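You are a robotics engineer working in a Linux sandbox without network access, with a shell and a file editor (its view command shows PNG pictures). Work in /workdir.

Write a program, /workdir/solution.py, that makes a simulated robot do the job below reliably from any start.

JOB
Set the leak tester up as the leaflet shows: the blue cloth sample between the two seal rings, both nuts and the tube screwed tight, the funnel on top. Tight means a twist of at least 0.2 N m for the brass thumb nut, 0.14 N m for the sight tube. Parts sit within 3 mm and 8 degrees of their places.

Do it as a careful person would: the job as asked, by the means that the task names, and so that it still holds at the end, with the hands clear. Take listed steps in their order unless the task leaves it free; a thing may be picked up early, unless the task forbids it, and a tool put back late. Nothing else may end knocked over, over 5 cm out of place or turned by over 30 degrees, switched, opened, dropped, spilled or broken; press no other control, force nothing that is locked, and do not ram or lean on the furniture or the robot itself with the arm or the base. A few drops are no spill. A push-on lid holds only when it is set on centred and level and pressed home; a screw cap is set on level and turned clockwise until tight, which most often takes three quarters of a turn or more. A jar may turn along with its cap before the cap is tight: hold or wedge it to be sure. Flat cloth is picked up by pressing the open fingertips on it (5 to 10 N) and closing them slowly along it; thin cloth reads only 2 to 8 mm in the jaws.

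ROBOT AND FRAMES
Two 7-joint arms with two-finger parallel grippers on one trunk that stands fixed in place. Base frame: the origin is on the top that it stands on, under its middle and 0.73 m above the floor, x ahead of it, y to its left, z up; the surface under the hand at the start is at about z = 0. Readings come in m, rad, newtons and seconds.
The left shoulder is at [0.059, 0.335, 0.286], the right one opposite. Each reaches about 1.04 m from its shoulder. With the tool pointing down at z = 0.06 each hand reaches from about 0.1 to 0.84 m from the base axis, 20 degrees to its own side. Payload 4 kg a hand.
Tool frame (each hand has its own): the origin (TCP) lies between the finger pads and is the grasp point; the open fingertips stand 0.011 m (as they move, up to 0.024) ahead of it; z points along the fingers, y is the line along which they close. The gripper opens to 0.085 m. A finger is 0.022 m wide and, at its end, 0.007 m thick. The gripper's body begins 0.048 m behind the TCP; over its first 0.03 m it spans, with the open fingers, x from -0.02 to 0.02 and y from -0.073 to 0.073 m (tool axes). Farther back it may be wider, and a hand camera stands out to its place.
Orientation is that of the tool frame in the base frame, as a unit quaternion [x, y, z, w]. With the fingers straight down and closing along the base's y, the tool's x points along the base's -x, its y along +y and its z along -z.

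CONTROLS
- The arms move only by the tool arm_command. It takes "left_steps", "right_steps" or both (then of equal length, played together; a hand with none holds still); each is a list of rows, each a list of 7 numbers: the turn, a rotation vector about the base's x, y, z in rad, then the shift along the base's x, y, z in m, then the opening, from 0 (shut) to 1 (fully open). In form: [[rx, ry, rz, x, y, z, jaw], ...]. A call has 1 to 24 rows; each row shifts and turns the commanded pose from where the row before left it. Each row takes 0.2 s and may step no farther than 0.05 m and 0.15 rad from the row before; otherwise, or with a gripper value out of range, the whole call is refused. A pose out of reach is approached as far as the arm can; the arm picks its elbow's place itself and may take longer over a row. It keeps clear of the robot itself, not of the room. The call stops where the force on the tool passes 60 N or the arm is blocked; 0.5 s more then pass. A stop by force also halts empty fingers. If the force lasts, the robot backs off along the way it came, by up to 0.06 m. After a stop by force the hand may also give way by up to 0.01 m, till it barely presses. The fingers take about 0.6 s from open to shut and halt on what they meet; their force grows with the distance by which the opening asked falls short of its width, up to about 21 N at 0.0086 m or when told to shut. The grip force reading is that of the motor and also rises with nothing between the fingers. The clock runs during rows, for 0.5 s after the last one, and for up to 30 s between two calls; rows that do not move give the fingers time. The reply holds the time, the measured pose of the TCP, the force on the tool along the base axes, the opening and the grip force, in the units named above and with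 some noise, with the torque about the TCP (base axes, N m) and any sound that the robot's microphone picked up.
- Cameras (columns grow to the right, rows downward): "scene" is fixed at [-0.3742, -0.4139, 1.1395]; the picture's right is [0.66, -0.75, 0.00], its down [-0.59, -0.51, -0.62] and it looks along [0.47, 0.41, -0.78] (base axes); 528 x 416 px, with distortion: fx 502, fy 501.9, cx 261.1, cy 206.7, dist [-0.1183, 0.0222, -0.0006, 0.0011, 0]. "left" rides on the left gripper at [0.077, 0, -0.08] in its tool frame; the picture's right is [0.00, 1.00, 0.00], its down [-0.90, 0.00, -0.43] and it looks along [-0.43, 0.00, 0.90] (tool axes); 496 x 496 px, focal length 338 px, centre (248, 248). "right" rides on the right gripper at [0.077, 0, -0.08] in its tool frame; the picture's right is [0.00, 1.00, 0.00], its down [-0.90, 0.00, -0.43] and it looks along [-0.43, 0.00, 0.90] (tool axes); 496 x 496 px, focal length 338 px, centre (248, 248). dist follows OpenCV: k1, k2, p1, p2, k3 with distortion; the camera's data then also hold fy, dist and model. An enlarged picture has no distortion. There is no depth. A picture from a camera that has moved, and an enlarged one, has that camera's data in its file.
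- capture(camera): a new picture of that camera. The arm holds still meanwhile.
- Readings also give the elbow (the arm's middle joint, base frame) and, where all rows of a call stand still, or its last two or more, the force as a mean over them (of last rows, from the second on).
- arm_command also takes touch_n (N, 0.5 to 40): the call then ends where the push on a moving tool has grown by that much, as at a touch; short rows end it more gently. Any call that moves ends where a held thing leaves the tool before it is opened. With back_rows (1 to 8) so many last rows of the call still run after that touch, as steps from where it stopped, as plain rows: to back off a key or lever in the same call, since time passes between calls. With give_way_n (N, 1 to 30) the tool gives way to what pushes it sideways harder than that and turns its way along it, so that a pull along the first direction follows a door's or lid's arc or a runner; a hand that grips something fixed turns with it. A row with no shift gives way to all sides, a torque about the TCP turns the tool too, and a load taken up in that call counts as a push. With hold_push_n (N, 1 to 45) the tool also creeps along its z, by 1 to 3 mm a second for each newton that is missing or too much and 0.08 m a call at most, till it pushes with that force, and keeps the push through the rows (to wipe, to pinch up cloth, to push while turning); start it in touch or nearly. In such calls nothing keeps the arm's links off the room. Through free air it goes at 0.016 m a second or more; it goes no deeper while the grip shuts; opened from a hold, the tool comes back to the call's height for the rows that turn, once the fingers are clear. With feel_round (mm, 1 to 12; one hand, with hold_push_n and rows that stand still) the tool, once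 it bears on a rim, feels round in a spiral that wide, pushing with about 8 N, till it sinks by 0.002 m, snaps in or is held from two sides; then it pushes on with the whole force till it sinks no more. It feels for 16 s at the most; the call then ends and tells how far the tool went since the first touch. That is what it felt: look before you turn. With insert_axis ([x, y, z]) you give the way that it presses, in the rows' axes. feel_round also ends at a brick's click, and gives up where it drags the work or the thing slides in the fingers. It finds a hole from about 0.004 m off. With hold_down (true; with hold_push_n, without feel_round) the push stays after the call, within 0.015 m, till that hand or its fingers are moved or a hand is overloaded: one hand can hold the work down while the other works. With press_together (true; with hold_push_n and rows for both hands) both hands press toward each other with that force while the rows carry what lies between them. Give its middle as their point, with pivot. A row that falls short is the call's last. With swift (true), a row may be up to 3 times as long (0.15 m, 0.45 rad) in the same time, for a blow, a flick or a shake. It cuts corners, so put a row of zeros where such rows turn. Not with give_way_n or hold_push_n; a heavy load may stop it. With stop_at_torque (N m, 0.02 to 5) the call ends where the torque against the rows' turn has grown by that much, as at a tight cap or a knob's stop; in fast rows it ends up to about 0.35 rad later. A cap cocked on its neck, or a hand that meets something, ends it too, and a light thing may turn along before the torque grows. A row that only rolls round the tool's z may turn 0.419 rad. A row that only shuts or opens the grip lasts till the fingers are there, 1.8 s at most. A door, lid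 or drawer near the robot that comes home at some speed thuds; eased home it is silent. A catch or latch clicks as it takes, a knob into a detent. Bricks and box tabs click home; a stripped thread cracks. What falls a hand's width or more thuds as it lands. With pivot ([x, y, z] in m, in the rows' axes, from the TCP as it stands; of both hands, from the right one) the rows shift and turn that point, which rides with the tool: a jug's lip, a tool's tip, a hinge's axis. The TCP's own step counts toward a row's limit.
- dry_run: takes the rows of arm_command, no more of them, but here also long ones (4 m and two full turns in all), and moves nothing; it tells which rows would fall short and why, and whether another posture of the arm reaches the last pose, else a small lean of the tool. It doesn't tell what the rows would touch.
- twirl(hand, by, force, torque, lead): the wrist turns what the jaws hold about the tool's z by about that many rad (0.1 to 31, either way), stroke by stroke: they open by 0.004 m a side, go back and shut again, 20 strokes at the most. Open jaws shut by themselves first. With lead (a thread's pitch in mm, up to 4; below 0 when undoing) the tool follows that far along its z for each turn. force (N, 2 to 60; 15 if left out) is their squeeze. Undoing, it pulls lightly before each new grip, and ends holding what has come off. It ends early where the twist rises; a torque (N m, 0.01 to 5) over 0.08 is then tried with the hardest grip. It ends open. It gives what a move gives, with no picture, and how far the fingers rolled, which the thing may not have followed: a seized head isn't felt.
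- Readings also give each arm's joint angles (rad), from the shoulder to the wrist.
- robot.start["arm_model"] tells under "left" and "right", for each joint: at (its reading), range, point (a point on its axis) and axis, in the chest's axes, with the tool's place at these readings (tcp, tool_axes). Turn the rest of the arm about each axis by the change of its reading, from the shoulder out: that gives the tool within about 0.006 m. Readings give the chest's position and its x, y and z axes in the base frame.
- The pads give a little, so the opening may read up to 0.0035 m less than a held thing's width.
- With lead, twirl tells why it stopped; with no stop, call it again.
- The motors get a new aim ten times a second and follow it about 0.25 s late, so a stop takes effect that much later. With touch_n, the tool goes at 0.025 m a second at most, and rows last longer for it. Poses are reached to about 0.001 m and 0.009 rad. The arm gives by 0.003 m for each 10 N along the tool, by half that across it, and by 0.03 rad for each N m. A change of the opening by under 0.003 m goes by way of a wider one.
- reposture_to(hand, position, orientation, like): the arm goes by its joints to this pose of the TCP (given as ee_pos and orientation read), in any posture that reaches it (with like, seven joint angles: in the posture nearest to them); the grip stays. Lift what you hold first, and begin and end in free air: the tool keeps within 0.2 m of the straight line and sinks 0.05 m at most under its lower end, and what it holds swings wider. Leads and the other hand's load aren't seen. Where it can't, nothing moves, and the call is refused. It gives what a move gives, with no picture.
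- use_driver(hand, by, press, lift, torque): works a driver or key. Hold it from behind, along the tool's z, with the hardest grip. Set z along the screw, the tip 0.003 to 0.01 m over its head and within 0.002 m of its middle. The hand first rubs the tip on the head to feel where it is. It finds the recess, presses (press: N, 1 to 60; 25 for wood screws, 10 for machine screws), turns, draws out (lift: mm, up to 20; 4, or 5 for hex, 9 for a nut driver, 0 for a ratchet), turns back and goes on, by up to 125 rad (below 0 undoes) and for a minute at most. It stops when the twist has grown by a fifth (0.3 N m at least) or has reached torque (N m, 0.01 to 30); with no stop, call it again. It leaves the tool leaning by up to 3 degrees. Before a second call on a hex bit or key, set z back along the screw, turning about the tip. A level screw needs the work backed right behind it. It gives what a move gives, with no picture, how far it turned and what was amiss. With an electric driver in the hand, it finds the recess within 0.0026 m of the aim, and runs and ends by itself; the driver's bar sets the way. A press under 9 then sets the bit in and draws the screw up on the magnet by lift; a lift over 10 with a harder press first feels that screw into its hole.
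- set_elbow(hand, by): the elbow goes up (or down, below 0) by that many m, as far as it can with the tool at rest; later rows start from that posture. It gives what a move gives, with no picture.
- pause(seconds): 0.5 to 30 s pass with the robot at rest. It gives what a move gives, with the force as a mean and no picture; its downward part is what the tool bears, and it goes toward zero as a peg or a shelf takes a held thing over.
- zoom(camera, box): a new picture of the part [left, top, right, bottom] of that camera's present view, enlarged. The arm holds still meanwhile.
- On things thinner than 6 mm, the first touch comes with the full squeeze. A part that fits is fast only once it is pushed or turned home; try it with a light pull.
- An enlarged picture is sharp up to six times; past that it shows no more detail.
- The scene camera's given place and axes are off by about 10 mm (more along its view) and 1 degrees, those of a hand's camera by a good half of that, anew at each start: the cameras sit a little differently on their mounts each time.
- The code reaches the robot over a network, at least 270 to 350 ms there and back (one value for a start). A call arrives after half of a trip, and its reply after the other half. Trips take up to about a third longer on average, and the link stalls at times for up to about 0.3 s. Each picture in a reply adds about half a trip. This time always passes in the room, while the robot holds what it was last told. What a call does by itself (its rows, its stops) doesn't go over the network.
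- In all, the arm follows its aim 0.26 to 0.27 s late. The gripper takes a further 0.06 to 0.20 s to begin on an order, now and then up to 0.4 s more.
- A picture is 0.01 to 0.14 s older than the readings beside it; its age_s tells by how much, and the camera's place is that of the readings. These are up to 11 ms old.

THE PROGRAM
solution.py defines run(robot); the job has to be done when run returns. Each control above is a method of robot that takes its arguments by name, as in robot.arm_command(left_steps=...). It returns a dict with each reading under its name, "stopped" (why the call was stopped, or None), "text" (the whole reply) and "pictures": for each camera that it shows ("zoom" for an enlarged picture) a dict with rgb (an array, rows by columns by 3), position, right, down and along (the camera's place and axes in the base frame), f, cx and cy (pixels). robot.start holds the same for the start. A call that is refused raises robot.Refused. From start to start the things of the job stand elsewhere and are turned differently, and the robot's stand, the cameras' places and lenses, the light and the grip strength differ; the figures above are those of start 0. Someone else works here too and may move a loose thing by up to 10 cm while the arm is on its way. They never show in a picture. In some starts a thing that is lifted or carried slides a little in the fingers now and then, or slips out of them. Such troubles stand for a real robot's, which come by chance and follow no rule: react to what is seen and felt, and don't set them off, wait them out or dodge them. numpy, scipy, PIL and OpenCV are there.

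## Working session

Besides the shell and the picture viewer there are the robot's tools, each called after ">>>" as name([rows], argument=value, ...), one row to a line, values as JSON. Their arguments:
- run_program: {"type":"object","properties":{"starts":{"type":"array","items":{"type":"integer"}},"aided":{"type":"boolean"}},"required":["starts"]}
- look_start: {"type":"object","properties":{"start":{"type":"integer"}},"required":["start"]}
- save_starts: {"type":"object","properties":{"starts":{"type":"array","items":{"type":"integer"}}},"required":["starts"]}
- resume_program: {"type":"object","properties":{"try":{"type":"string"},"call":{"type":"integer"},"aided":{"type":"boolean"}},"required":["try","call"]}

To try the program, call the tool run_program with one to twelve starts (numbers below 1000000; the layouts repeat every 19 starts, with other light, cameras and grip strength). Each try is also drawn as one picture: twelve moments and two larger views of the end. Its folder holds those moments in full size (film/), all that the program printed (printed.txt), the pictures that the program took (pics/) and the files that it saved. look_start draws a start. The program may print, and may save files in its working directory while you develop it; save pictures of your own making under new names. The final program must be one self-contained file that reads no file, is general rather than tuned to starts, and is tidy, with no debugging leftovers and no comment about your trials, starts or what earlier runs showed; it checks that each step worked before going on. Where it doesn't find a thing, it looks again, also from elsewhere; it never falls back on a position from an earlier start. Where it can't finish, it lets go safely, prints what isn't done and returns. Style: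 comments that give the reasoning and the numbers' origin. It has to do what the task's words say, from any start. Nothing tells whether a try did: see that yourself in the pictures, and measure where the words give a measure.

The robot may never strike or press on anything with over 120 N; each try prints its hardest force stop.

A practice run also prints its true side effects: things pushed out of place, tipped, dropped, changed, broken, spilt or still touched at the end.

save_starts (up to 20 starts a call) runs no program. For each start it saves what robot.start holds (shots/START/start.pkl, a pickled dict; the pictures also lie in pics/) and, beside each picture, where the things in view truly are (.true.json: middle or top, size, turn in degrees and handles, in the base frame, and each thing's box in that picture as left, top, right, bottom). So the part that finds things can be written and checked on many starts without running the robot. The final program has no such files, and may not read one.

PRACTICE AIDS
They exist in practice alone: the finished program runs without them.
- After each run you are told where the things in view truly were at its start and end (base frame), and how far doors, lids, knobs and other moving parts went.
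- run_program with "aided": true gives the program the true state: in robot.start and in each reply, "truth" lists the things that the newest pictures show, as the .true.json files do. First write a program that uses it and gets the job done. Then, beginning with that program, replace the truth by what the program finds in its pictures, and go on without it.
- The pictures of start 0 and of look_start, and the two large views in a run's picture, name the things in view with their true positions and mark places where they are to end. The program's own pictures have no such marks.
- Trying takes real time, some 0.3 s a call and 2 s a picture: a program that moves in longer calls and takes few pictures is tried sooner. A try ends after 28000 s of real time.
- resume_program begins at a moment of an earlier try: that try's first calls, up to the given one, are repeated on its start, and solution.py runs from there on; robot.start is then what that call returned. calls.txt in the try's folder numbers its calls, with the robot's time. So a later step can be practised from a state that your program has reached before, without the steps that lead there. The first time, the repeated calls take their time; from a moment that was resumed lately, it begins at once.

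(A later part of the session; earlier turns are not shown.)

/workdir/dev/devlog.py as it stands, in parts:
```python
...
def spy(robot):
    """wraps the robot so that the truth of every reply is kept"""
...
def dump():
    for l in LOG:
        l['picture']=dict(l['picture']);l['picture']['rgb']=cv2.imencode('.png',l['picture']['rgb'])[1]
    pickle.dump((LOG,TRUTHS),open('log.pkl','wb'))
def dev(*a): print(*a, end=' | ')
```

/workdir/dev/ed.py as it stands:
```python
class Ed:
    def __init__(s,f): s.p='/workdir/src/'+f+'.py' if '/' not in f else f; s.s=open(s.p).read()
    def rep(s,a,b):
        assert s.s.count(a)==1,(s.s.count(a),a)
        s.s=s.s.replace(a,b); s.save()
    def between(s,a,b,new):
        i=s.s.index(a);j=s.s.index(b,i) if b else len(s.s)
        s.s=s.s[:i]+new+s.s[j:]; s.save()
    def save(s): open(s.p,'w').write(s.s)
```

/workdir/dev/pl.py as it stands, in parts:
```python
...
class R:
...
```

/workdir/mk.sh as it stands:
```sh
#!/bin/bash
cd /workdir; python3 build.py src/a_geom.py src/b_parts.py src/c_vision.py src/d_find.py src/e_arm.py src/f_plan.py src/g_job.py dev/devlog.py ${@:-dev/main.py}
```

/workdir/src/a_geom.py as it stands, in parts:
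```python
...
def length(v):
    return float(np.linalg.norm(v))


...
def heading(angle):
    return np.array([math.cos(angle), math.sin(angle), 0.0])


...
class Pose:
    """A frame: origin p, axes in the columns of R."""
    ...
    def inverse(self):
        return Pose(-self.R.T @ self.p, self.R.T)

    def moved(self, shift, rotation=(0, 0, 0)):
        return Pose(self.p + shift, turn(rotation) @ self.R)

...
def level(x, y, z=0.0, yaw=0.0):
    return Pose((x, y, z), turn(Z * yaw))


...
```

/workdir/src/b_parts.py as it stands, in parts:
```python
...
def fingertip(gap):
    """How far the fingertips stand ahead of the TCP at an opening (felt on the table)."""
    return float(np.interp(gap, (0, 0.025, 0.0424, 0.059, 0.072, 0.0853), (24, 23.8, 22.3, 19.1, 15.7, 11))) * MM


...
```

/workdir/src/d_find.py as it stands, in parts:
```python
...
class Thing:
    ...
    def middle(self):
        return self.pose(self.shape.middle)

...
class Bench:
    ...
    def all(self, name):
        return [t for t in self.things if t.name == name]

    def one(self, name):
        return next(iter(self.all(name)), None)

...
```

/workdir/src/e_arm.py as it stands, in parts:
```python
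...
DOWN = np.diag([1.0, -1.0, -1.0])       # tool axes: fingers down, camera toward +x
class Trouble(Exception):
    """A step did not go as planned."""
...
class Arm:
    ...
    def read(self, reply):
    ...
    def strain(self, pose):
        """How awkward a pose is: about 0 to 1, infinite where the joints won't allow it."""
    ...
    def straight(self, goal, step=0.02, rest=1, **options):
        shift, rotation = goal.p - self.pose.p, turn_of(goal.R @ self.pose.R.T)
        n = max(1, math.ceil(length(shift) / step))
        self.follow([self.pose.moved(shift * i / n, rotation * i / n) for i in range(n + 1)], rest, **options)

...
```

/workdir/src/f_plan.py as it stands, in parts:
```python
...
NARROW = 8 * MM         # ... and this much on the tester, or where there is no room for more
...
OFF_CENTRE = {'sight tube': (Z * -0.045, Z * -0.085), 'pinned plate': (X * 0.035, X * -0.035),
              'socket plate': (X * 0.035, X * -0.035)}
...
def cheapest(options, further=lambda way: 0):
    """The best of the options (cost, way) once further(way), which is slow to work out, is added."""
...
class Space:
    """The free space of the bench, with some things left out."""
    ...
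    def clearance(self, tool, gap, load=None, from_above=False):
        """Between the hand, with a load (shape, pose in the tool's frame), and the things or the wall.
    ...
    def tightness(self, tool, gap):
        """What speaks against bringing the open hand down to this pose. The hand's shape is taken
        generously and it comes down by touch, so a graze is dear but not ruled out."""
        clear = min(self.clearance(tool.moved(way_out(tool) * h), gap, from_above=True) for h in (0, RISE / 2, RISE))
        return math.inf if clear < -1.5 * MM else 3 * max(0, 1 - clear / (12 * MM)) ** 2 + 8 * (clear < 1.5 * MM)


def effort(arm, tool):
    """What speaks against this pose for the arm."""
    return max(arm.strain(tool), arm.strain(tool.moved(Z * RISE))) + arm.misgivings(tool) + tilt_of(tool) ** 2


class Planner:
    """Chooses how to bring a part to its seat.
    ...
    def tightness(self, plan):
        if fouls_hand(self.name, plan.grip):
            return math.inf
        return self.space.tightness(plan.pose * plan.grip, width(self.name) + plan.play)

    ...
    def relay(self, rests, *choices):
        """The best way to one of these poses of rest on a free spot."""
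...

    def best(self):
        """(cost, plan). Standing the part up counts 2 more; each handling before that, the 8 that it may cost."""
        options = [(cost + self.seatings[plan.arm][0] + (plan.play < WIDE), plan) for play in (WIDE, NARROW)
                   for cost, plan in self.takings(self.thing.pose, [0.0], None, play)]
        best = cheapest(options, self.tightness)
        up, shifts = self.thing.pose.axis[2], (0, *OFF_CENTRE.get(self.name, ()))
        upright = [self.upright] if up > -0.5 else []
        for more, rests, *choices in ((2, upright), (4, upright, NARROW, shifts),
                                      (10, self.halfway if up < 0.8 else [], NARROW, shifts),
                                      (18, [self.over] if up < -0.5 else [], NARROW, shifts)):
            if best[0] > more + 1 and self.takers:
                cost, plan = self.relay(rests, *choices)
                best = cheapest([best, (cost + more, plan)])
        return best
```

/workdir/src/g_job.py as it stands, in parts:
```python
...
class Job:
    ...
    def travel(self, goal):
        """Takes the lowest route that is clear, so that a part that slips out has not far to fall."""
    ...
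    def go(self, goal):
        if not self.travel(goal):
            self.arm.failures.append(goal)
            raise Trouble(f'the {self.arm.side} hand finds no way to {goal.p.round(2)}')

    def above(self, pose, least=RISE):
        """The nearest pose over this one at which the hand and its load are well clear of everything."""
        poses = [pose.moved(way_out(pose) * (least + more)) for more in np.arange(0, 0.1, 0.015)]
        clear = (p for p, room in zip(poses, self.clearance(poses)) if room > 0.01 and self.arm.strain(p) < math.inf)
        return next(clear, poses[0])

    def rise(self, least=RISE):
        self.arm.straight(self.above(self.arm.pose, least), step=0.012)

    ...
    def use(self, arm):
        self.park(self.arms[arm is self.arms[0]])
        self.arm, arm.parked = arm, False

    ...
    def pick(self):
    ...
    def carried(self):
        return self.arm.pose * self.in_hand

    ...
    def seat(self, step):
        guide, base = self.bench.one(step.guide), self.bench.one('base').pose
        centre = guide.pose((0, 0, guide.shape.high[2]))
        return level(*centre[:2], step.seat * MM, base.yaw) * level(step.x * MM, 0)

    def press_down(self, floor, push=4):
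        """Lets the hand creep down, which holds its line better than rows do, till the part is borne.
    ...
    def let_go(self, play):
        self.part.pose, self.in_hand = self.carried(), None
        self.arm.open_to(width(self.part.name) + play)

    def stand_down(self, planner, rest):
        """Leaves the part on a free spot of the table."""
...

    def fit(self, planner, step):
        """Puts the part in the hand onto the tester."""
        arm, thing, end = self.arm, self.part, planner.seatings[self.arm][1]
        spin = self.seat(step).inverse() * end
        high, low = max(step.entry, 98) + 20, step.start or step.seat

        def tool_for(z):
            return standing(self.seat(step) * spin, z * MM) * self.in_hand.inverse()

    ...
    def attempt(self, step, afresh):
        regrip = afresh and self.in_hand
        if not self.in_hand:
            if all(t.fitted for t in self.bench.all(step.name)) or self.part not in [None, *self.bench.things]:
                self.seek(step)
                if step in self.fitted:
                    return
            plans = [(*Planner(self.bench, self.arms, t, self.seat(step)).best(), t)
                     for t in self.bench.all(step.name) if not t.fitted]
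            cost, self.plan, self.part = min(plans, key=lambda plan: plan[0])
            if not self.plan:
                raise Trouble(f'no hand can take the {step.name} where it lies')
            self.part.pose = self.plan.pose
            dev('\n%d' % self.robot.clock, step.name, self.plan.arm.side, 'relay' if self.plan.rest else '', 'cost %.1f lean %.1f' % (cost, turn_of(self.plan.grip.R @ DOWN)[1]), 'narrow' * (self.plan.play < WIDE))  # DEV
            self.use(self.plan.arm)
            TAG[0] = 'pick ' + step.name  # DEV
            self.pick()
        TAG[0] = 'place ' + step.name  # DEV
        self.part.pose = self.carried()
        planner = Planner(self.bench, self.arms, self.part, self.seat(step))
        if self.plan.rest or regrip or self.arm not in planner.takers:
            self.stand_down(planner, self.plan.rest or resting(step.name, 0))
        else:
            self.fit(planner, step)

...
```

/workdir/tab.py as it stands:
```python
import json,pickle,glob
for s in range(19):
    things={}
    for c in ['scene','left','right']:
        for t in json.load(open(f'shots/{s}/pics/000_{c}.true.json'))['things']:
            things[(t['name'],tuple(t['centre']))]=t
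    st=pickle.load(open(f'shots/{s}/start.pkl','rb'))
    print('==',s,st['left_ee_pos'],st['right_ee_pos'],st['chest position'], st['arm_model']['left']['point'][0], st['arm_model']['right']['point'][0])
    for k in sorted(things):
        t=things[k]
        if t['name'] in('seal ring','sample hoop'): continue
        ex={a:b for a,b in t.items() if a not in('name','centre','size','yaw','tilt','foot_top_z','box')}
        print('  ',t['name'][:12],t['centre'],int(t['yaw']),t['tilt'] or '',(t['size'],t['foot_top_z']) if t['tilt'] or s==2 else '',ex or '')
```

```bash
cd /workdir && python3 - <<'E'
exec(open('dev/ed.py').read())
e=Ed('f_plan')
e.rep('''    def best(self):''','''    def drag(self):
        """For a part that can't be gripped: which arm puts its shut fingers on its middle or into its bore,
        in which pose, and the shift that draws it farthest from the other things."""
        skin, others = self.thing.pose(self.thing.shape.skin), cKDTree(self.space.points)
        shift = max((heading(i * math.pi / 8) * 0.04 for i in range(16)),
                    key=lambda shift: sum(np.minimum(others.query(skin + shift * k)[0], 0.03).sum() for k in (0.3, 0.6, 1)))
        top = Pose((*self.thing.middle[:2], skin[:, 2].max() + fingertip(0)), DOWN)
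        tools = [top.moved(0, Z * i * math.pi / 12) for i in range(24)]
        options = [(effort(arm, tool) + effort(arm, tool.moved(shift)), (arm, tool, shift)) for arm in self.arms for tool in tools]
        return cheapest(options, lambda way: sum(self.space.tightness(way[1].moved(shift * k), 0) for k in (0, 1)))[1]

    def best(self):''')
e=Ed('g_job')
e.rep('''    def fit(self, planner, step):''','''    def drag(self, planner):
        """Draws a part that is hemmed in toward free room."""
        way = planner.drag()
        if way:
            arm, tool, shift = way
            self.use(arm)
            arm.jaw = 0.01
            self.go(self.above(tool, 0.03))
            arm.straight(tool.moved(Z * -self.part.shape.size), touch_n=4)
            if arm.stopped:
                arm.straight(arm.pose.moved(shift), step=0.004, hold_push_n=6)
                self.part.pose = self.part.pose.moved(shift)
            self.rise()

    def fit(self, planner, step):''')
e.rep('''            if not self.plan:
                raise''','''            if not self.plan:
                self.drag(Planner(self.bench, self.arms, self.part, self.seat(step)))
                raise''')
E
cat > dev/m_rec.py <<'E'

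NOTES=[]
def run(robot):
    robot=spy(robot)
    np.set_printoptions(suppress=True,linewidth=200,legacy='1.25')
    job=Job(robot)
    seed=int(abs(robot.start['pictures']['left']['rgb'].astype(int).sum()))%100000
    rng=np.random.default_rng(seed)
    key=round(float(job.arms[0].shoulder[1]),4),round(float(job.arms[0].pose.p[2]),3)
    mode=MODES.get(key,'slip');print('MODE',mode,key);NOTES.append(mode)
    play,attempt=Arm.play,Job.attempt
    S=dict(count=None,seen=set())
    def slipping(arm,rows,**k):
        if job.in_hand and arm.jaw==0 and S['count'] is not None and not k:
            if S['count']<len(rows):
                n=S['count'];S['count']=None
                rows=[r[:6]+[1.0] for r in rows[n:n+3]].__radd__(rows[:n]) if 0 else rows[:n]+[r[:6]+[1.0] for r in rows[n:n+3]]+[[0.]*6+[1.]]*2+[[0.]*6+[0.]]*5
                arm.jaw=1.0;play(arm,rows);arm.jaw=0.0
                dev('\nSLIP',job.part.name,job.carried().p.round(3),'from base %.3f'%length((job.carried().p-job.bench.one('base').pose.p)[:2]))
                raise Trouble('the fingers are empty')
            S['count']-=len(rows)
        play(arm,rows,**k)
    def flip(step):
        t=[t for t in job.bench.all(step.name) if not t.fitted][0]
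        for k in range(2):
            pl=Planner(job.bench,job.arms,t,job.seat(step))
            cost,plan=pl.relay(pl.halfway if k==0 else [pl.over,pl.over*level(0,0,0,math.pi)],NARROW,(0,*OFF_CENTRE.get(step.name,())))
            dev('\nFLIP',step.name,k,cost)
            if not plan: return
            job.part,job.plan=t,plan;t.pose=plan.pose;job.use(plan.arm);TAG[0]='flip';job.pick()
            job.stand_down(Planner(job.bench,job.arms,t,job.seat(step)),plan.rest)
        raise Trouble('flipped')
    def beside_base(step):
        t=[t for t in job.bench.all(step.name) if not t.fitted][0]
        pl=Planner(job.bench,job.arms,t,job.seat(step));cost,plan=pl.best()
        if not plan or plan.rest: return
        job.part,job.plan=t,plan;t.pose=plan.pose;job.use(plan.arm);TAG[0]='flip';job.pick();arm=job.arm
        base=job.bench.one('base').pose
        for side in(1,-1):
          for a in(0,math.pi):
            end=base*level(0,side*.103,0,a);sp=Space(job.bench,t)
            tool=end*job.in_hand.inverse()
            if arm.strain(tool)<2 and sp.clearance(tool,.064,(t.shape,job.in_hand))>.002 and job.travel(tool.moved(Z*.04)):
                arm.straight(tool.moved(Z*.003),touch_n=5);job.press_down(0,3)
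                arm.straight(arm.pose.moved(Z*.002));job.let_go(NARROW);job.rise()
                arm.jaw=.01;p=level(*end.p[:2],.06,0)*Pose(R=tool.R);job.go(p);arm.straight(p.moved(-Z*.06),touch_n=4)
                arm.straight(arm.pose.moved(base.R[:,1]*-side*.02),step=.004,hold_push_n=5);job.rise()
                raise Trouble('shoved')
    def hooked(job,step,afresh):
        if step not in S['seen']:
            S['seen'].add(step)
            if mode=='slip': S['count']=int(rng.integers(3,32)) if rng.random()<.6 else None
            elif step.name in('drip cup','pinned plate','funnel') or step.name=='thumb nut' and step.x<0 or step.name=='socket plate' and mode=='flip': flip(step)
            elif step.name=='socket plate': beside_base(step)
        attempt(job,step,afresh)
    Arm.play,Job.attempt=slipping,hooked
    try: job.run()
    except BaseException: NOTES.append(traceback.format_exc()[-400:]); print(traceback.format_exc())
    print('\n'+' '*2400+'fitted',len(job.fitted),'tight',len(job.tight),'; '.join(NOTES))
    dump()
E
python3 - <<'E'
import pickle,sys,numpy as np
exec(open('/workdir/dev/pl.py').read())
m={}
for s,mode in((0,'flip'),(3,'shove'),(14,'flip')):
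    j=Job(R(s));m[round(float(j.arms[0].shoulder[1]),4),round(float(j.arms[0].pose.p[2]),3)]=mode
print(m,[(round(float((j:=Job(R(s))).arms[0].shoulder[1]),4),round(float(j.arms[0].pose.p[2]),3)) for s in range(19)])
open('/workdir/dev/m_rec.py','a').write('MODES=%r\n'%m)
E
./mk.sh dev/m_rec.py; python3 tab.py | cut -c1-150; cat pr.sh
```

```text
{(0.3353, 0.348): 'flip', (0.3354, 0.337): 'shove', (0.3349, 0.384): 'flip'} [(0.3353, 0.348), (0.3351, 0.324), (0.3344, 0.368), (0.3354, 0.337), (0.3353, 0.364), (0.3354, 0.308), (0.3351, 0.3), (0.3341, 0.341), (0.3353, 0.292), (0.3354, 0.351), (0.3281, 0.383), (0.335, 0.322), (0.3349, 0.299), (0.3353, 0.37), (0.3349, 0.384), (0.3354, 0.275), (0.3354, 0.298), (0.335, 0.321), (0.3354, 0.366)]
== 0 [0.4336, 0.153, 0.3485] [0.4341, -0.1518, 0.3233] [0.0001, 0.0, 0.2858] [0.06, 0.33, -0.1283] [0.06, -0.33, -0.1283]
   brass thumb  [0.358, 0.384, 0.007] -118   
   brass thumb  [0.396, 0.327, 0.007] 36   
   drip cup [0.279, 0.314, 0.013] 17   
   funnel [0.346, -0.182, 0.034] -77   
   parts board [0.3, -0.147, 0.014] -77   
   sight tube [0.326, -0.054, 0.078] -104   
   socket plate [0.374, 0.485, 0.011] -25   
   spacer post [0.218, 0.225, 0.02] 91   
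   spacer post [0.239, 0.094, 0.02] -11   
   tester base [0.387, 0.124, 0.049] 94   
   tester leafl [0.564, 0.198, 0.133] -91   
== 1 [0.5404, 0.0567, 0.3243] [0.4447, -0.3122, 0.3036] [0.0001, 0.0, 0.2859] [0.06, 0.33, -0.1283] [0.06, -0.33, -0.1283]
   brass thumb  [0.421, 0.15, 0.007] -110   
   brass thumb  [0.435, 0.21, 0.007] -99   
   drip cup [0.373, -0.077, 0.013] 80   
   funnel [0.283, -0.323, 0.034] -110   
   parts board [0.264, -0.268, 0.014] -110   
   pinned plate [0.22, 0.317, 0.011] -39   
   sight tube [0.324, -0.189, 0.078] 138   
   socket plate [0.579, 0.369, 0.011] -173   
   spacer post [0.363, 0.305, 0.02] 58   
   spacer post [0.445, -0.114, 0.02] 73   
   tester base [0.172, 0.106, 0.049] 153   
   tester leafl [0.611, 0.058, 0.133] -90   
== 2 [0.4708, 0.2716, 0.3681] [0.3542, -0.1267, 0.383] [0.0, -0.0001, 0.2858] [0.06, 0.33, -0.1283] [0.06, -0.33, -0.1283]
   brass thumb  [0.42, 0.242, 0.007] -9  ([0.027, 0.027, 0.014], [0.0, 0.014]) 
   brass thumb  [0.428, 0.384, 0.007] -46  ([0.027, 0.027, 0.014], [0.0, 0.014]) 
   drip cup [0.425, 0.483, 0.013] 86  ([0.041, 0.04, 0.026], [0.0, 0.026]) 
   funnel [0.282, -0.122, 0.034] -60  ([0.056, 0.056, 0.044], [0.012, 0.056]) 
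   parts board [0.227, -0.101, 0.014] -60  ([0.21, 0.145, 0.028], [0.0, 0.028]) 
   pinned plate [0.324, 0.361, 0.011] 90  ([0.15, 0.056, 0.022], [0.0, 0.023]) 
   sight tube [0.215, -0.029, 0.078] 139  ([0.03, 0.03, 0.14], [0.008, 0.148]) 
   socket plate [0.553, 0.551, 0.011] -142  ([0.15, 0.056, 0.021], [0.0, 0.021]) 
   spacer post [0.148, 0.306, 0.02] -164  ([0.018, 0.018, 0.04], [0.0, 0.04]) 
   spacer post [0.41, 0.125, 0.02] -141  ([0.018, 0.018, 0.04], [0.0, 0.04]) 
   tester base [0.258, 0.151, 0.049] 46  ([0.19, 0.11, 0.098], [0.0, 0.098]) 
   tester leafl [0.569, 0.18, 0.133] -90  ([0.42, 0.193, 0.265], [0.0, 0.265]) 
== 3 [0.4252, 0.1751, 0.3369] [0.4163, -0.1958, 0.33] [0.0001, -0.0, 0.2859] [0.06, 0.33, -0.1283] [0.06, -0.33, -0.1283]
   brass thumb  [0.347, 0.303, 0.007] -62   
   brass thumb  [0.376, 0.358, 0.007] 83   
   funnel [0.299, -0.202, 0.034] -60   
   parts board [0.244, -0.182, 0.014] -60   
   pinned plate [0.106, 0.518, 0.011] 36   
   sight tube [0.218, -0.084, 0.078] 169   
   socket plate [0.434, 0.483, 0.011] 176   
   spacer post [0.11, 0.121, 0.02] -135   
   spacer post [0.355, 0.254, 0.02] 114   
   tester base [0.255, 0.097, 0.049] -82   
   tester leafl [0.516, 0.042, 0.133] -87   
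== 4 [0.4274, 0.1702, 0.3637] [0.4419, -0.1276, 0.3389] [0.0, -0.0001, 0.2859] [0.06, 0.33, -0.1283] [0.06, -0.33, -0.1283]
   brass thumb  [0.479, 0.257, 0.007] -105   
   brass thumb  [0.483, 0.166, 0.007] -75   
   drip cup [0.399, 0.037, 0.013] 137   
   funnel [0.444, -0.278, 0.019] -127 62 ([0.056, 0.056, 0.044], [-0.022, 0.061]) 
   parts board [0.366, -0.153, 0.014] -92   
   pinned plate [0.158, 0.437, 0.011] 75   
   sight tube [0.405, -0.109, 0.078] -92   
   socket plate [0.384, 0.482, 0.011] 62   
   spacer post [0.173, 0.269, 0.02] 99   
   spacer post [0.571, 0.474, 0.02] -133   
   tester base [0.37, 0.226, 0.049] 98   
   tester leafl [0.62, 0.14, 0.133] -92   
== 5 [0.4241, 0.1778, 0.3079] [0.4824, -0.2508, 0.2848] [-0.0001, 0.0, 0.2856] [0.06, 0.33, -0.1283] [0.06, -0.33, -0.1283]
   brass thumb  [0.462, 0.14, 0.007] 60   
   brass thumb  [0.478, 0.243, 0.007] -175   
   drip cup [0.447, -0.099, 0.013] -99   
   funnel [0.308, -0.283, 0.03] -59   
   parts board [0.298, -0.178, 0.014] -107   
   pinned plate [0.335, 0.358, 0.011] -97   
   sight tube [0.383, -0.004, 0.015] 163 90 ([0.03, 0.03, 0.14], [-0.007, 0.036]) 
   socket plate [0.465, 0.374, 0.011] 41   
   spacer post [0.131, 0.238, 0.02] -64   
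   spacer post [0.195, 0.309, 0.02] -174   
   tester base [0.243, 0.128, 0.049] -81   
   tester leafl [0.619, 0.03, 0.133] -90   
== 6 [0.4788, 0.2572, 0.2998] [0.4276, -0.1691, 0.3007] [0.0, -0.0, 0.2858] [0.06, 0.33, -0.1283] [0.06, -0.33, -0.1283]
   brass thumb  [0.354, 0.291, 0.007] -89   
   brass thumb  [0.37, 0.348, 0.007] -100   
   drip cup [0.275, 0.348, 0.013] 48   
   funnel [0.295, -0.229, 0.03] -162   
   parts board [0.249, -0.146, 0.014] -82   
   pinned plate [0.221, 0.496, 0.011] -115   
   sight tube [0.321, 0.048, 0.015] -178 90 ([0.03, 0.03, 0.14], [-0.003, 0.033]) 
   socket plate [0.068, 0.541, 0.011] -85   
   spacer post [0.344, 0.231, 0.02] 23   
   spacer post [0.355, 0.089, 0.02] 26   
   tester base [0.197, 0.167, 0.049] -73   
   tester leafl [0.519, 0.13, 0.133] -90   
== 7 [0.4629, 0.2848, 0.3412] [0.3612, -0.1044, 0.3669] [-0.0001, 0.0001, 0.2858] [0.06, 0.33, -0.1283] [0.06, -0.33, -0.1283]
   brass thumb  [0.5, 0.13, 0.007] -168   
   brass thumb  [0.528, 0.264, 0.007] -133   
   drip cup [0.675, 0.275, 0.013] -77   
   funnel [0.105, -0.171, 0.034] -132   
   parts board [0.108, -0.113, 0.014] -132   
   pinned plate [0.596, 0.397, 0.011] -147   
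   sight tube [0.366, -0.084, 0.015] 136 90 ([0.03, 0.03, 0.14], [-0.004, 0.033]) 
   socket plate [0.319, 0.46, 0.011] -120   
   spacer post [0.544, 0.185, 0.02] -135   
   spacer post [0.608, 0.184, 0.02] 175   
   tester base [0.304, 0.138, 0.049] 123   
   tester leafl [0.518, -0.084, 0.133] -134   
== 8 [0.4479, 0.1036, 0.2923] [0.3614, -0.2844, 0.3445] [0.0001, 0.0, 0.2857] [0.06, 0.33, -0.1283] [0.06, -0.33, -0.1283]
   brass thumb  [0.305, 0.188, 0.007] -114   
   brass thumb  [0.383, 0.061, 0.007] -157   
   drip cup [0.137, 0.209, 0.013] 97   
   funnel [0.257, -0.278, 0.034] -103   
   parts board [0.231, -0.226, 0.014] -103   
   pinned plate [0.294, 0.332, 0.011] -81   
   sight tube [0.299, -0.151, 0.078] -97   
   socket plate [0.439, 0.469, 0.011] -114   
   spacer post [0.051, 0.253, 0.02] 106   
   spacer post [0.373, 0.217, 0.02] 15   
   tester base [0.227, 0.062, 0.049] 16   
   tester leafl [0.519, 0.03, 0.133] -90   
== 9 [0.4339, 0.1524, 0.3511] [0.4672, -0.2776, 0.283] [-0.0001, 0.0, 0.2859] [0.06, 0.33, -0.1283] [0.06, -0.33, -0.1283]
   brass thumb  [0.339, 0.246, 0.007] -176   
   brass thumb  [0.384, 0.183, 0.007] -39   
   funnel [0.354, -0.223, 0.034] -99   
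   parts board [0.324, -0.172, 0.014] -99   
   pinned plate [0.276, 0.393, 0.011] -112   
   sight tube [0.326, 0.014, 0.015] 173 90 ([0.03, 0.03, 0.14], [-0.005, 0.034]) 
   socket plate [0.434, 0.409, 0.011] -72   
   spacer post [0.246, 0.262, 0.02] 128   
   spacer post [0.282, 0.2, 0.02] -23   
   tester base [0.219, 0.086, 0.049] 160   
   tester leafl [0.526, 0.005, 0.133] -90   
== 10 [0.3718, 0.2706, 0.3826] [0.4527, -0.081, 0.2747] [-0.0001, 0.0, 0.2859] [0.06, 0.33, -0.1283] [0.06, -0.33, -0.1283]
   brass thumb  [0.375, 0.479, 0.007] -166   
   brass thumb  [0.494, 0.486, 0.007] -17   
   drip cup [0.474, 0.18, 0.013] -71   
   funnel [0.315, -0.187, 0.031] -161 6 ([0.056, 0.056, 0.044], [0.005, 0.056]) 
   parts board [0.276, -0.112, 0.014] -85   
   pinned plate [0.178, 0.473, 0.011] 44   
   sight tube [0.233, 0.078, 0.015] -173 90 ([0.03, 0.03, 0.14], [-0.002, 0.032]) 
   socket plate [0.301, 0.644, 0.011] 23   
   spacer post [0.205, 0.182, 0.02] -153   
   spacer post [0.447, 0.505, 0.02] 54   
   tester base [0.349, 0.223, 0.049] 76   
   tester leafl [0.619, 0.23, 0.133] -90   
== 11 [0.5402, 0.0584, 0.3223] [0.3771, -0.263, 0.3538] [-0.0001, -0.0001, 0.2858] [0.06, 0.33, -0.1283] [0.06, -0.33, -0.1283]
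   brass thumb  [0.29, 0.28, 0.007] -58   
   brass thumb  [0.323, 0.334, 0.007] -90   
   funnel [0.276, -0.211, 0.034] -93   
   parts board [0.241, -0.164, 0.014] -93   
   pinned plate [0.185, 0.341, 0.011] -117   
   sight tube [0.28, -0.121, 0.078] -93   
   socket plate [0.455, 0.396, 0.011] 148   
   spacer post [0.107, -0.019, 0.02] 70   
   tester base [0.233, 0.093, 0.049] -98   
   tester leafl [0.47, 0.065, 0.133] -91   
== 12 [0.5133, 0.266, 0.2994] [0.4208, -0.1861, 0.3177] [-0.0001, -0.0, 0.2857] [0.06, 0.33, -0.1283] [0.06, -0.33, -0.1283]
   brass thumb  [0.429, 0.024, 0.007] -2   
   brass thumb  [0.526, 0.217, 0.007] -91   
   drip cup [0.483, 0.134, 0.013] -86   
   funnel [0.314, -0.208, 0.034] -128   
   parts board [0.312, -0.15, 0.014] -128   
   pinned plate [0.245, 0.393, 0.011] -169   
   sight tube [0.369, -0.137, 0.078] -128   
   socket plate [0.498, 0.467, 0.011] -79   
   spacer post [0.346, 0.072, 0.02] -115   
   spacer post [0.422, 0.087, 0.02] 147   
   tester base [0.242, 0.208, 0.049] -164   
   tester leafl [0.621, -0.048, 0.133] -90   
== 13 [0.4274, 0.1694, 0.3701] [0.4186, -0.1907, 0.3516] [-0.0001, 0.0002, 0.2858] [0.06, 0.33, -0.1283] [0.06, -0.33, -0.1283]
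   brass thumb  [0.409, 0.199, 0.007] -69   
   brass thumb  [0.536, 0.38, 0.007] -18   
   drip cup [0.188, 0.267, 0.013] 2   
   funnel [0.408, -0.284, 0.023] 46 76 ([0.056, 0.056, 0.044], [-0.02, 0.067]) 
   parts board [0.327, -0.188, 0.014] -73   
   pinned plate [0.108, 0.46, 0.011] 3   
   sight tube [0.346, -0.088, 0.078] -138   
   socket plate [0.373, 0.417, 0.011] -92   
   spacer post [0.283, 0.312, 0.02] -122   
   spacer post [0.365, 0.29, 0.02] -18   
   tester base [0.297, 0.054, 0.049] 162   
   tester leafl [0.568, 0.127, 0.133] -89   
== 14 [0.4547, 0.0685, 0.3835] [0.3695, -0.2736, 0.3249] [-0.0, -0.0001, 0.2858] [0.06, 0.33, -0.1283] [0.06, -0.33, -0.1283]
   brass thumb  [0.376, 0.183, 0.007] 63   
   brass thumb  [0.467, 0.272, 0.007] -21   
   drip cup [0.193, 0.199, 0.013] -133   
   funnel [0.41, -0.292, 0.034] -115   
   parts board [0.395, -0.236, 0.014] -115   
   pinned plate [0.221, 0.362, 0.011] 82   
   sight tube [0.453, -0.185, 0.078] -91   
   socket plate [0.446, 0.405, 0.011] -79   
   spacer post [0.548, 0.354, 0.02] -56   
   spacer post [0.605, 0.304, 0.02] 20   
   tester base [0.342, 0.017, 0.049] 78   
   tester leafl [0.621, 0.054, 0.133] -90   
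== 15 [0.418, 0.1916, 0.275] [0.423, -0.1813, 0.3389] [0.0, 0.0001, 0.2857] [0.06, 0.33, -0.1283] [0.06, -0.33, -0.1283]
   brass thumb  [0.382, 0.358, 0.007] -77   
   brass thumb  [0.435, 0.395, 0.007] -90   
   drip cup [0.39, 0.464, 0.013] -157   
   funnel [0.34, -0.2, 0.023] -14 76 ([0.056, 0.056, 0.044], [-0.015, 0.062]) 
   parts board [0.26, -0.108, 0.014] -74   
   pinned plate [0.31, 0.411, 0.011] 90   
   sight tube [0.286, 0.002, 0.078] -75   
   socket plate [0.468, 0.515, 0.011] 97   
   spacer post [0.142, 0.436, 0.02] -17   
   spacer post [0.397, 0.068, 0.02] 119   
   tester base [0.268, 0.145, 0.049] 81   
   tester leafl [0.565, 0.187, 0.133] -91   
== 16 [0.4367, 0.144, 0.298] [0.4649, -0.2816, 0.3415] [-0.0, 0.0001, 0.2858] [0.06, 0.33, -0.1283] [0.06, -0.33, -0.1283]
   brass thumb  [0.424, 0.22, 0.007] -86   
   brass thumb  [0.479, 0.291, 0.007] 178   
   drip cup [0.3, -0.075, 0.013] -129   
   funnel [0.424, -0.274, 0.034] -87   
   parts board [0.384, -0.23, 0.014] -87   
   pinned plate [0.297, 0.405, 0.011] 92   
   sight tube [0.424, -0.131, 0.078] 148   
   socket plate [0.418, 0.366, 0.011] -91   
   spacer post [0.309, 0.252, 0.02] -177   
   spacer post [0.535, 0.317, 0.02] 33   
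   tester base [0.267, 0.135, 0.049] 156   
   tester leafl [0.619, 0.03, 0.133] -90   
== 17 [0.5415, 0.0469, 0.3206] [0.5109, -0.5361, 0.2927] [0.0, 0.0001, 0.286] [0.06, 0.33, -0.1283] [0.06, -0.33, -0.1283]
   brass thumb  [0.385, 0.086, 0.007] 36   
   brass thumb  [0.454, 0.343, 0.007] 20   
   drip cup [0.49, 0.418, 0.013] -149   
   funnel [0.339, -0.347, 0.034] -111   
   parts board [0.321, -0.291, 0.014] -111   
   pinned plate [0.33, 0.465, 0.011] 114   
   sight tube [0.372, -0.263, 0.078] -111   
   socket plate [0.36, 0.224, 0.011] -169   
   spacer post [0.205, 0.287, 0.02] -130   
   spacer post [0.344, -0.048, 0.02] 121   
   tester base [0.244, 0.035, 0.049] 90   
   tester leafl [0.621, 0.047, 0.133] -90   
== 18 [0.4314, 0.1586, 0.3661] [0.3628, -0.0996, 0.3688] [0.0, 0.0, 0.2859] [0.06, 0.33, -0.1283] [0.06, -0.33, -0.1283]
   brass thumb  [0.365, 0.256, 0.007] -83   
   brass thumb  [0.433, 0.149, 0.007] 90   
   drip cup [0.439, 0.008, 0.013] -145   
   funnel [0.309, -0.185, 0.034] -101   
   parts board [0.28, -0.134, 0.014] -101   
   pinned plate [0.191, 0.333, 0.011] 100   
   sight tube [0.33, -0.062, 0.078] -121   
   socket plate [0.439, 0.49, 0.011] -175   
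   spacer post [0.334, 0.34, 0.02] 126   
   spacer post [0.432, 0.282, 0.02] 3   
   tester base [0.28, 0.117, 0.049] -108   
   tester leafl [0.617, 0.125, 0.133] -92   
#!/bin/bash
# pr.sh RUN : printed.txt made short
grep -a -v '^$' runs/$1/printed.txt | sed -E 's/STOP stopped in row ([0-9]+) \((left|right) hand\): the force on the tool changed[^|]*/TOUCH\1 /g; s/the twist at the wrist rose[a-z ]*/TIGHT /g; s/\(array\(//g; s/  +/ /g; s/\[ /[/g; s/ \]/]/g; s/-0\.0 /0 /g; s/DRY (left|right) [a-z]+ hand would fall short: row[s]? [0-9, ]+/DRY /g; s/; another posture[^|]*//g'
```

>>> run_program(starts=[0,3,14,1,12,18], aided=true)

```text
start 0: the program ran to its end; ended at 3464 s after 1105 calls; force stops 0; side effects: none; picture: runs/016_start0/film.png
truly, at the start (base frame, m): tester base middle [0.387, 0.124, 0.049], turned 94.0 degrees; drip cup middle [0.279, 0.314, 0.013], turned 17.0 degrees; spacer post middle [0.239, 0.094, 0.02], turned -11.0 degrees; spacer post middle [0.218, 0.225, 0.02], turned 91.0 degrees; seal ring middle [0.249, -0.086, 0.019], turned -77.0 degrees; seal ring middle [0.279, -0.223, 0.019], turned -77.0 degrees; sample hoop middle [0.264, -0.155, 0.019], turned -77.0 degrees; socket plate middle [0.374, 0.485, 0.011], turned -25.0 degrees; funnel middle [0.346, -0.182, 0.034], turned -77.0 degrees; brass thumb nut middle [0.396, 0.327, 0.007], turned 36.0 degrees; brass thumb nut middle [0.358, 0.384, 0.007], turned -118.0 degrees; sight tube middle [0.326, -0.054, 0.078], turned -104.0 degrees; tester leaflet middle [0.564, 0.198, 0.133], turned -91.0 degrees; parts board middle [0.3, -0.147, 0.014], turned -77.0 degrees
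truly, at the end (base frame, m): tester base middle [0.387, 0.124, 0.049], turned 94.0 degrees; drip cup middle [0.388, 0.124, 0.028], turned 130.0 degrees; spacer post middle [0.392, 0.064, 0.035], turned 64.0 degrees; pinned plate middle [0.387, 0.125, 0.066], turned 94.0 degrees; sample hoop middle [0.388, 0.124, 0.071], turned -13.0 degrees; socket plate middle [0.387, 0.124, 0.089], turned -86.0 degrees; funnel middle [0.387, 0.125, 0.234], turned -64.0 degrees; brass thumb nut middle [0.391, 0.064, 0.095], turned -50.0 degrees; brass thumb nut middle [0.384, 0.184, 0.094], turned 47.0 degrees; sight tube middle [0.387, 0.124, 0.158], turned -119.0 degrees
                                                                                                                                                                                                                                                                                                                                                                                                                                                                                                                                                                                                                                                                                                                                                                                                                                                                                                                                                                                                                                                                                                                                                                                                                                                                                                                                                                                                                                                                                                                                                                                                                                                                                                                                                                                                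                                                                                                                                                                                                                                                                                                                                                                                                                                                  fitted 12 tight 3 flip; 284 flipped; 690 left hand finds no way to [0.27 0.31 0.16]; 1266 flipped; 2142 thumb nut turns without getting tight; 2152 thumb nut is not where it was; 2177 thumb nut is not where it was; 2650 thumb nut turns without getting tight; 2718 thumb nut is not where it was; 3160 sight tube stops 3 mm above its place

start 3: the program ran to its end; ended at 1222 s after 577 calls; force stops 0; side effects: none; picture: runs/016_start3/film.png
truly, at the start (base frame, m): tester base middle [0.255, 0.097, 0.049], turned -82.0 degrees; spacer post middle [0.11, 0.121, 0.02], turned -135.0 degrees; spacer post middle [0.355, 0.254, 0.02], turned 114.0 degrees; pinned plate middle [0.106, 0.518, 0.011], turned 36.0 degrees; seal ring middle [0.178, -0.139, 0.019], turned -60.0 degrees; seal ring middle [0.247, -0.261, 0.019], turned -60.0 degrees; sample hoop middle [0.212, -0.2, 0.019], turned -60.0 degrees; socket plate middle [0.434, 0.483, 0.011], turned 176.0 degrees; funnel middle [0.299, -0.202, 0.034], turned -60.0 degrees; brass thumb nut middle [0.347, 0.303, 0.007], turned -62.0 degrees; brass thumb nut middle [0.376, 0.358, 0.007], turned 83.0 degrees; sight tube middle [0.218, -0.084, 0.078], turned 169.0 degrees; tester leaflet middle [0.516, 0.042, 0.133], turned -87.0 degrees; parts board middle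 [0.244, -0.182, 0.014], turned -60.0 degrees
truly, at the end (base frame, m): tester base middle [0.255, 0.097, 0.049], turned -82.0 degrees; drip cup middle [0.256, 0.097, 0.028], turned -80.0 degrees; spacer post middle [0.248, 0.156, 0.035], turned -157.0 degrees; spacer post middle [0.264, 0.038, 0.035], turned 107.0 degrees; pinned plate middle [0.502, 0.351, 0.011], turned 180.0 degrees; seal ring middle [0.178, -0.139, 0.019], turned -60.0 degrees; seal ring middle [0.247, -0.261, 0.019], turned -60.0 degrees; sample hoop middle [0.212, -0.2, 0.019], turned -60.0 degrees; socket plate middle [0.434, 0.483, 0.011], turned 176.0 degrees; funnel middle [0.299, -0.202, 0.034], turned -60.0 degrees; brass thumb nut middle [0.347, 0.303, 0.007], turned -62.0 degrees; brass thumb nut middle [0.376, 0.358, 0.007], turned 83.0 degrees; sight tube middle [0.218, -0.084, 0.078], turned 169.0 degrees
unnel, tighten the thumb nut, tighten the thumb nut, tighten the sight tube

                                                                                                                                                                                                                                                                                                                                                                                                                                                                                                                                                                                                                                                                                                                                                                                                                                                                                                                                                                                                                                                                                                                                                                                                                                                                                                                                                                                                                                                                   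                                                                                                                                                                                                                                                                                                                                                                                                                                                                                                                                                                                                                                                                                                                                                                                                                                                                                                                                                                                                                             fitted 3 tight 0 shove

start 14: the program ran to its end; ended at 3199 s after 1227 calls; force stops 0; side effects: none; picture: runs/016_start14/film.png
truly, at the start (base frame, m): tester base middle [0.342, 0.017, 0.049], turned 78.0 degrees; drip cup middle [0.193, 0.199, 0.013], turned -133.0 degrees; spacer post middle [0.548, 0.354, 0.02], turned -56.0 degrees; spacer post middle [0.605, 0.304, 0.02], turned 20.0 degrees; pinned plate middle [0.221, 0.362, 0.011], turned 82.0 degrees; seal ring middle [0.391, -0.157, 0.019], turned -115.0 degrees; seal ring middle [0.332, -0.284, 0.019], turned -115.0 degrees; sample hoop middle [0.362, -0.221, 0.019], turned -115.0 degrees; socket plate middle [0.446, 0.405, 0.011], turned -79.0 degrees; funnel middle [0.41, -0.292, 0.034],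 turned -115.0 degrees; brass thumb nut middle [0.376, 0.183, 0.007], turned 63.0 degrees; brass thumb nut middle [0.467, 0.272, 0.007], turned -21.0 degrees; sight tube middle [0.453, -0.185, 0.078], turned -91.0 degrees; parts board middle [0.395, -0.236, 0.014], turned -115.0 degrees; tester leaflet middle [0.621, 0.054, 0.133], turned -90.0 degrees
truly, at the end (base frame, m): tester base middle [0.342, 0.017, 0.049], turned 78.0 degrees; drip cup middle [0.343, 0.017, 0.028], turned 48.0 degrees; spacer post middle [0.329, -0.042, 0.035], turned -112.0 degrees; spacer post middle [0.354, 0.075, 0.035], turned -84.0 degrees; pinned plate middle [0.342, 0.017, 0.066], turned -102.0 degrees; seal ring middle [0.342, 0.018, 0.066], turned -51.0 degrees; sample hoop middle [0.341, 0.017, 0.071], turned -112.0 degrees; socket plate middle [0.342, 0.017, 0.089], turned 78.0 degrees; funnel middle [0.342, 0.018, 0.234], turned 159.0 degrees; brass thumb nut middle [0.33, -0.042, 0.095], turned -33.0 degrees; brass thumb nut middle [0.354, 0.076, 0.095], turned 88.0 degrees; sight tube middle [0.342, 0.017, 0.158], turned -113.0 degrees
                                                                                                                                                                                                                                                                                                                                                                                                                                                                                                                                                                                                                                                                                                                                                                                                                                                                                                                                                                                                                                                                                                                                                                                                                                                                                           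                                                                                                                                                                                                                                                                                                                                                                                                                                                                                                                                                                                                                                                      fitted 12 tight 3 flip; 281 flipped; 875 left hand finds no way to [ 0.16 -0.08  0.06]; 880 left hand finds no way to [ 0.16 -0.1   0.06]; 884 left hand finds no way to [ 0.14 -0.08  0.06]; 888 left hand finds no way to [ 0.16 -0.05  0.06]; 892 left hand finds no way to [ 0.15 -0.06  0.06]; 896 left hand finds no way to [ 0.12 -0.06  0.06]; 901 left hand finds no way to [ 0.15 -0.09  0.06]; 904 left hand finds no way to [ 0.15 -0.04  0.06]; 908 left hand finds no way to [ 0.12 -0.04  0.06]; 952 fingers were held up on their way to pinned plate; 1458 socket plate is not where it was; 1856 flipped; 1933 fingers are empty

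start 1: the program ran to its end; ended at 3456 s after 1412 calls; force stops 18, the hardest at 61 N; side effects: none; picture: runs/016_start1/film.png
truly, at the start (base frame, m): tester base middle [0.172, 0.106, 0.049], turned 153.0 degrees; drip cup middle [0.373, -0.077, 0.013], turned 80.0 degrees; spacer post middle [0.445, -0.114, 0.02], turned 73.0 degrees; spacer post middle [0.363, 0.305, 0.02], turned 58.0 degrees; pinned plate middle [0.22, 0.317, 0.011], turned -39.0 degrees; seal ring middle [0.254, -0.19, 0.019], turned -110.0 degrees; seal ring middle [0.205, -0.321, 0.019], turned -110.0 degrees; sample hoop middle [0.23, -0.255, 0.019], turned -110.0 degrees; socket plate middle [0.579, 0.369, 0.011], turned -173.0 degrees; funnel middle [0.283, -0.323, 0.034], turned -110.0 degrees; brass thumb nut middle [0.435, 0.21, 0.007], turned -99.0 degrees; brass thumb nut middle [0.421, 0.15, 0.007], turned -110.0 degrees; sight tube middle [0.324, -0.189, 0.078], turned 138.0 degrees; tester leaflet middle [0.611, 0.058, 0.133], turned -90.0 degrees; parts board middle [0.264, -0.268, 0.014], turned -110.0 degrees
truly, at the end (base frame, m): tester base middle [0.171, 0.106, 0.049], turned 153.0 degrees; drip cup middle [0.172, 0.108, 0.028], turned 144.0 degrees; spacer post middle [0.225, 0.08, 0.035], turned 113.0 degrees; pinned plate middle [0.171, 0.106, 0.066], turned 153.0 degrees; seal ring middle [0.17, 0.105, 0.066], turned -92.0 degrees; socket plate middle [0.171, 0.106, 0.089], turned 153.0 degrees; funnel middle [0.283, -0.324, 0.034], turned -110.0 degrees; brass thumb nut middle [0.225, 0.079, 0.095], turned 177.0 degrees; sight tube middle [0.626, 0.703, 0.015], turned 62.0 degrees; parts board middle [0.264, -0.269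, 0.014], turned -110.0 degrees
                                                                                                                                                                                                                                                                                                                                                                                                                                                                                                                                                                                                                                                                                                                                                                                                                                                                                                                                                                                                                                                                                                                                                                                                                                                                                                                                                                                                                                                                                                                                                                                                                                                                                                                       fitted 10 tight 2 slip; 277 fingers are empty; 508 pinned plate stops 5 mm above its place; 659 fingers are empty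; 860 fingers are empty; 959 fingers are empty; 1416 fingers are empty; 1937 fingers are empty; 2246 left hand finds no way to [0.58 0.73 0.08]; 2343 left hand finds no way to [0.58 0.73 0.08]; 2445 left hand finds no way to [0.58 0.73 0.08]; 2550 left hand finds no way to [0.58 0.73 0.08]; 2654 left hand finds no way to [0.58 0.73 0.08]; 2749 left hand finds no way to [0.58 0.73 0.08]; 2843 left hand finds no way to [0.65 0.69 0.08]; 2941 left hand finds no way to [0.62 0.71 0.08]; 3047 left hand finds no way to [0.58 0.73 0.08]; 3146 left hand finds no way to [0.58 0.73 0.08]; 3242 left hand finds no way to [0.62 0.71 0.08]; 3339 left hand finds no way to [0.58 0.73 0.08]; 3444 left hand finds no way to [0.58 0.73 0.08]

start 12: the program ran to its end; ended at 2179 s after 799 calls; force stops 0; side effects: none; picture: runs/016_start12/film.png
truly, at the start (base frame, m): tester base middle [0.242, 0.208, 0.049], turned -164.0 degrees; drip cup middle [0.483, 0.134, 0.013], turned -86.0 degrees; spacer post middle [0.346, 0.072, 0.02], turned -115.0 degrees; spacer post middle [0.422, 0.087, 0.02], turned 147.0 degrees; pinned plate middle [0.245, 0.393, 0.011], turned -169.0 degrees; seal ring middle [0.326, -0.072, 0.019], turned -128.0 degrees; seal ring middle [0.24, -0.183, 0.019], turned -128.0 degrees; sample hoop middle [0.283, -0.127, 0.019], turned -128.0 degrees; socket plate middle [0.498, 0.467, 0.011], turned -79.0 degrees; funnel middle [0.314, -0.208, 0.034], turned -128.0 degrees; brass thumb nut middle [0.429, 0.024, 0.007], turned -2.0 degrees; brass thumb nut middle [0.526, 0.217, 0.007], turned -91.0 degrees; sight tube middle [0.369, -0.137, 0.078], turned -128.0 degrees; parts board middle [0.312, -0.15, 0.014], turned -128.0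 degrees; tester leaflet middle [0.621, -0.048, 0.133], turned -90.0 degrees
truly, at the end (base frame, m): tester base middle [0.243, 0.209, 0.049], turned -164.0 degrees; drip cup middle [0.243, 0.21, 0.028], turned -66.0 degrees; spacer post middle [0.3, 0.226, 0.035], turned -114.0 degrees; pinned plate middle [0.243, 0.209, 0.066], turned -164.0 degrees; socket plate middle [0.243, 0.209, 0.092], turned -164.0 degrees; funnel middle [0.314, -0.208, 0.034], turned -127.0 degrees; brass thumb nut middle [0.191, 0.183, 0.104], turned -155.0 degrees; brass thumb nut middle [0.3, 0.225, 0.091], turned 40.0 degrees; sight tube middle [0.369, -0.137, 0.078], turned -127.0 degrees
                                                                                                                                                                                                                                                                                                                                                                                                                                                                                                                                                                                                                                                                                                                                                                                                                                                                                                                                                                                                                                                                                                                                                                                                                                                                                                                                                                                                                                                                                                                                                                                                                                                                                                                                                                             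                                                                      fitted 10 tight 0 slip; 229 fingers are empty; 523 fingers are empty; 694 fingers are empty; 906 fingers are empty; 1078 fingers are empty; 1306 fingers are empty; 1682 thumb nut turns without getting tight; 1723 thumb nut is not where it was; 1944 turning thumb nut: grip shut on nothing; 1968 thumb nut is not where it was; 1979 thumb nut is not where it was; 2005 thumb nut is not where it was; 2016 thumb nut is not where it was; 2042 thumb nut is not where it was; 2053 thumb nut is not where it was; 2079 thumb nut is not where it was; 2090 thumb nut is not where it was; 2116 thumb nut is not where it was; 2127 thumb nut is not where it was; 2153 thumb nut is not where it was; 2164 thumb nut is not where it was

start 18: the program ran to its end; ended at 2163 s after 807 calls; force stops 0; side effects: none; picture: runs/016_start18/film.png
truly, at the start (base frame, m): tester base middle [0.28, 0.117, 0.049], turned -108.0 degrees; drip cup middle [0.439, 0.008, 0.013], turned -145.0 degrees; spacer post middle [0.334, 0.34, 0.02], turned 126.0 degrees; spacer post middle [0.432, 0.282, 0.02], turned 3.0 degrees; pinned plate middle [0.191, 0.333, 0.011], turned 100.0 degrees; seal ring middle [0.257, -0.058, 0.019], turned -101.0 degrees; seal ring middle [0.231, -0.196, 0.019], turned -101.0 degrees; sample hoop middle [0.244, -0.127, 0.019], turned -101.0 degrees; socket plate middle [0.439, 0.49, 0.011], turned -175.0 degrees; funnel middle [0.309, -0.185, 0.034], turned -101.0 degrees; brass thumb nut middle [0.433, 0.149, 0.007], turned 90.0 degrees; brass thumb nut middle [0.365, 0.256, 0.007], turned -83.0 degrees; sight tube middle [0.33, -0.062, 0.078], turned -121.0 degrees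; tester leaflet middle [0.617, 0.125, 0.133], turned -92.0 degrees; parts board middle [0.28, -0.134, 0.014], turned -101.0 degrees
truly, at the end (base frame, m): tester base middle [0.28, 0.117, 0.049], turned -108.0 degrees; drip cup middle [0.281, 0.118, 0.028], turned -163.0 degrees; spacer post middle [0.262, 0.06, 0.035], turned 125.0 degrees; spacer post middle [0.299, 0.174, 0.035], turned 103.0 degrees; pinned plate middle [0.28, 0.117, 0.066], turned 72.0 degrees; seal ring middle [0.279, 0.118, 0.066], turned -74.0 degrees; seal ring middle [0.28, 0.118, 0.076], turned -94.0 degrees; sample hoop middle [0.28, 0.118, 0.071], turned -25.0 degrees; socket plate middle [0.28, 0.117, 0.089], turned 73.0 degrees; funnel middle [0.281, 0.117, 0.234], turned -88.0 degrees; brass thumb nut middle [0.299, 0.174, 0.094], turned -149.0 degrees; brass thumb nut middle [0.262, 0.06, 0.095], turned -160.0 degrees; sight tube middle [0.28, 0.117, 0.158], turned -162.0 degrees
                                                                                                                                                                                                                                                                                                                                                                                                                                                                                                                                                                                                                                                                                                                                                                                                                                                                                                                                                                                                                                                                                                                                                                                                                                                                                                                                                                                                                                                                 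                                                                                                                                                                                                                                                                                                                                                                                                                                                                                                                                                                                                                                                                                                                                                                                                                                                                      fitted 12 tight 3 slip; 251 fingers are empty; 410 fingers are empty; 695 fingers are empty; 817 fingers are empty; 968 fingers are empty; 1017 fingers are empty; 1163 socket plate stops 5 mm above its place; 1260 socket plate does not sit as it should
```

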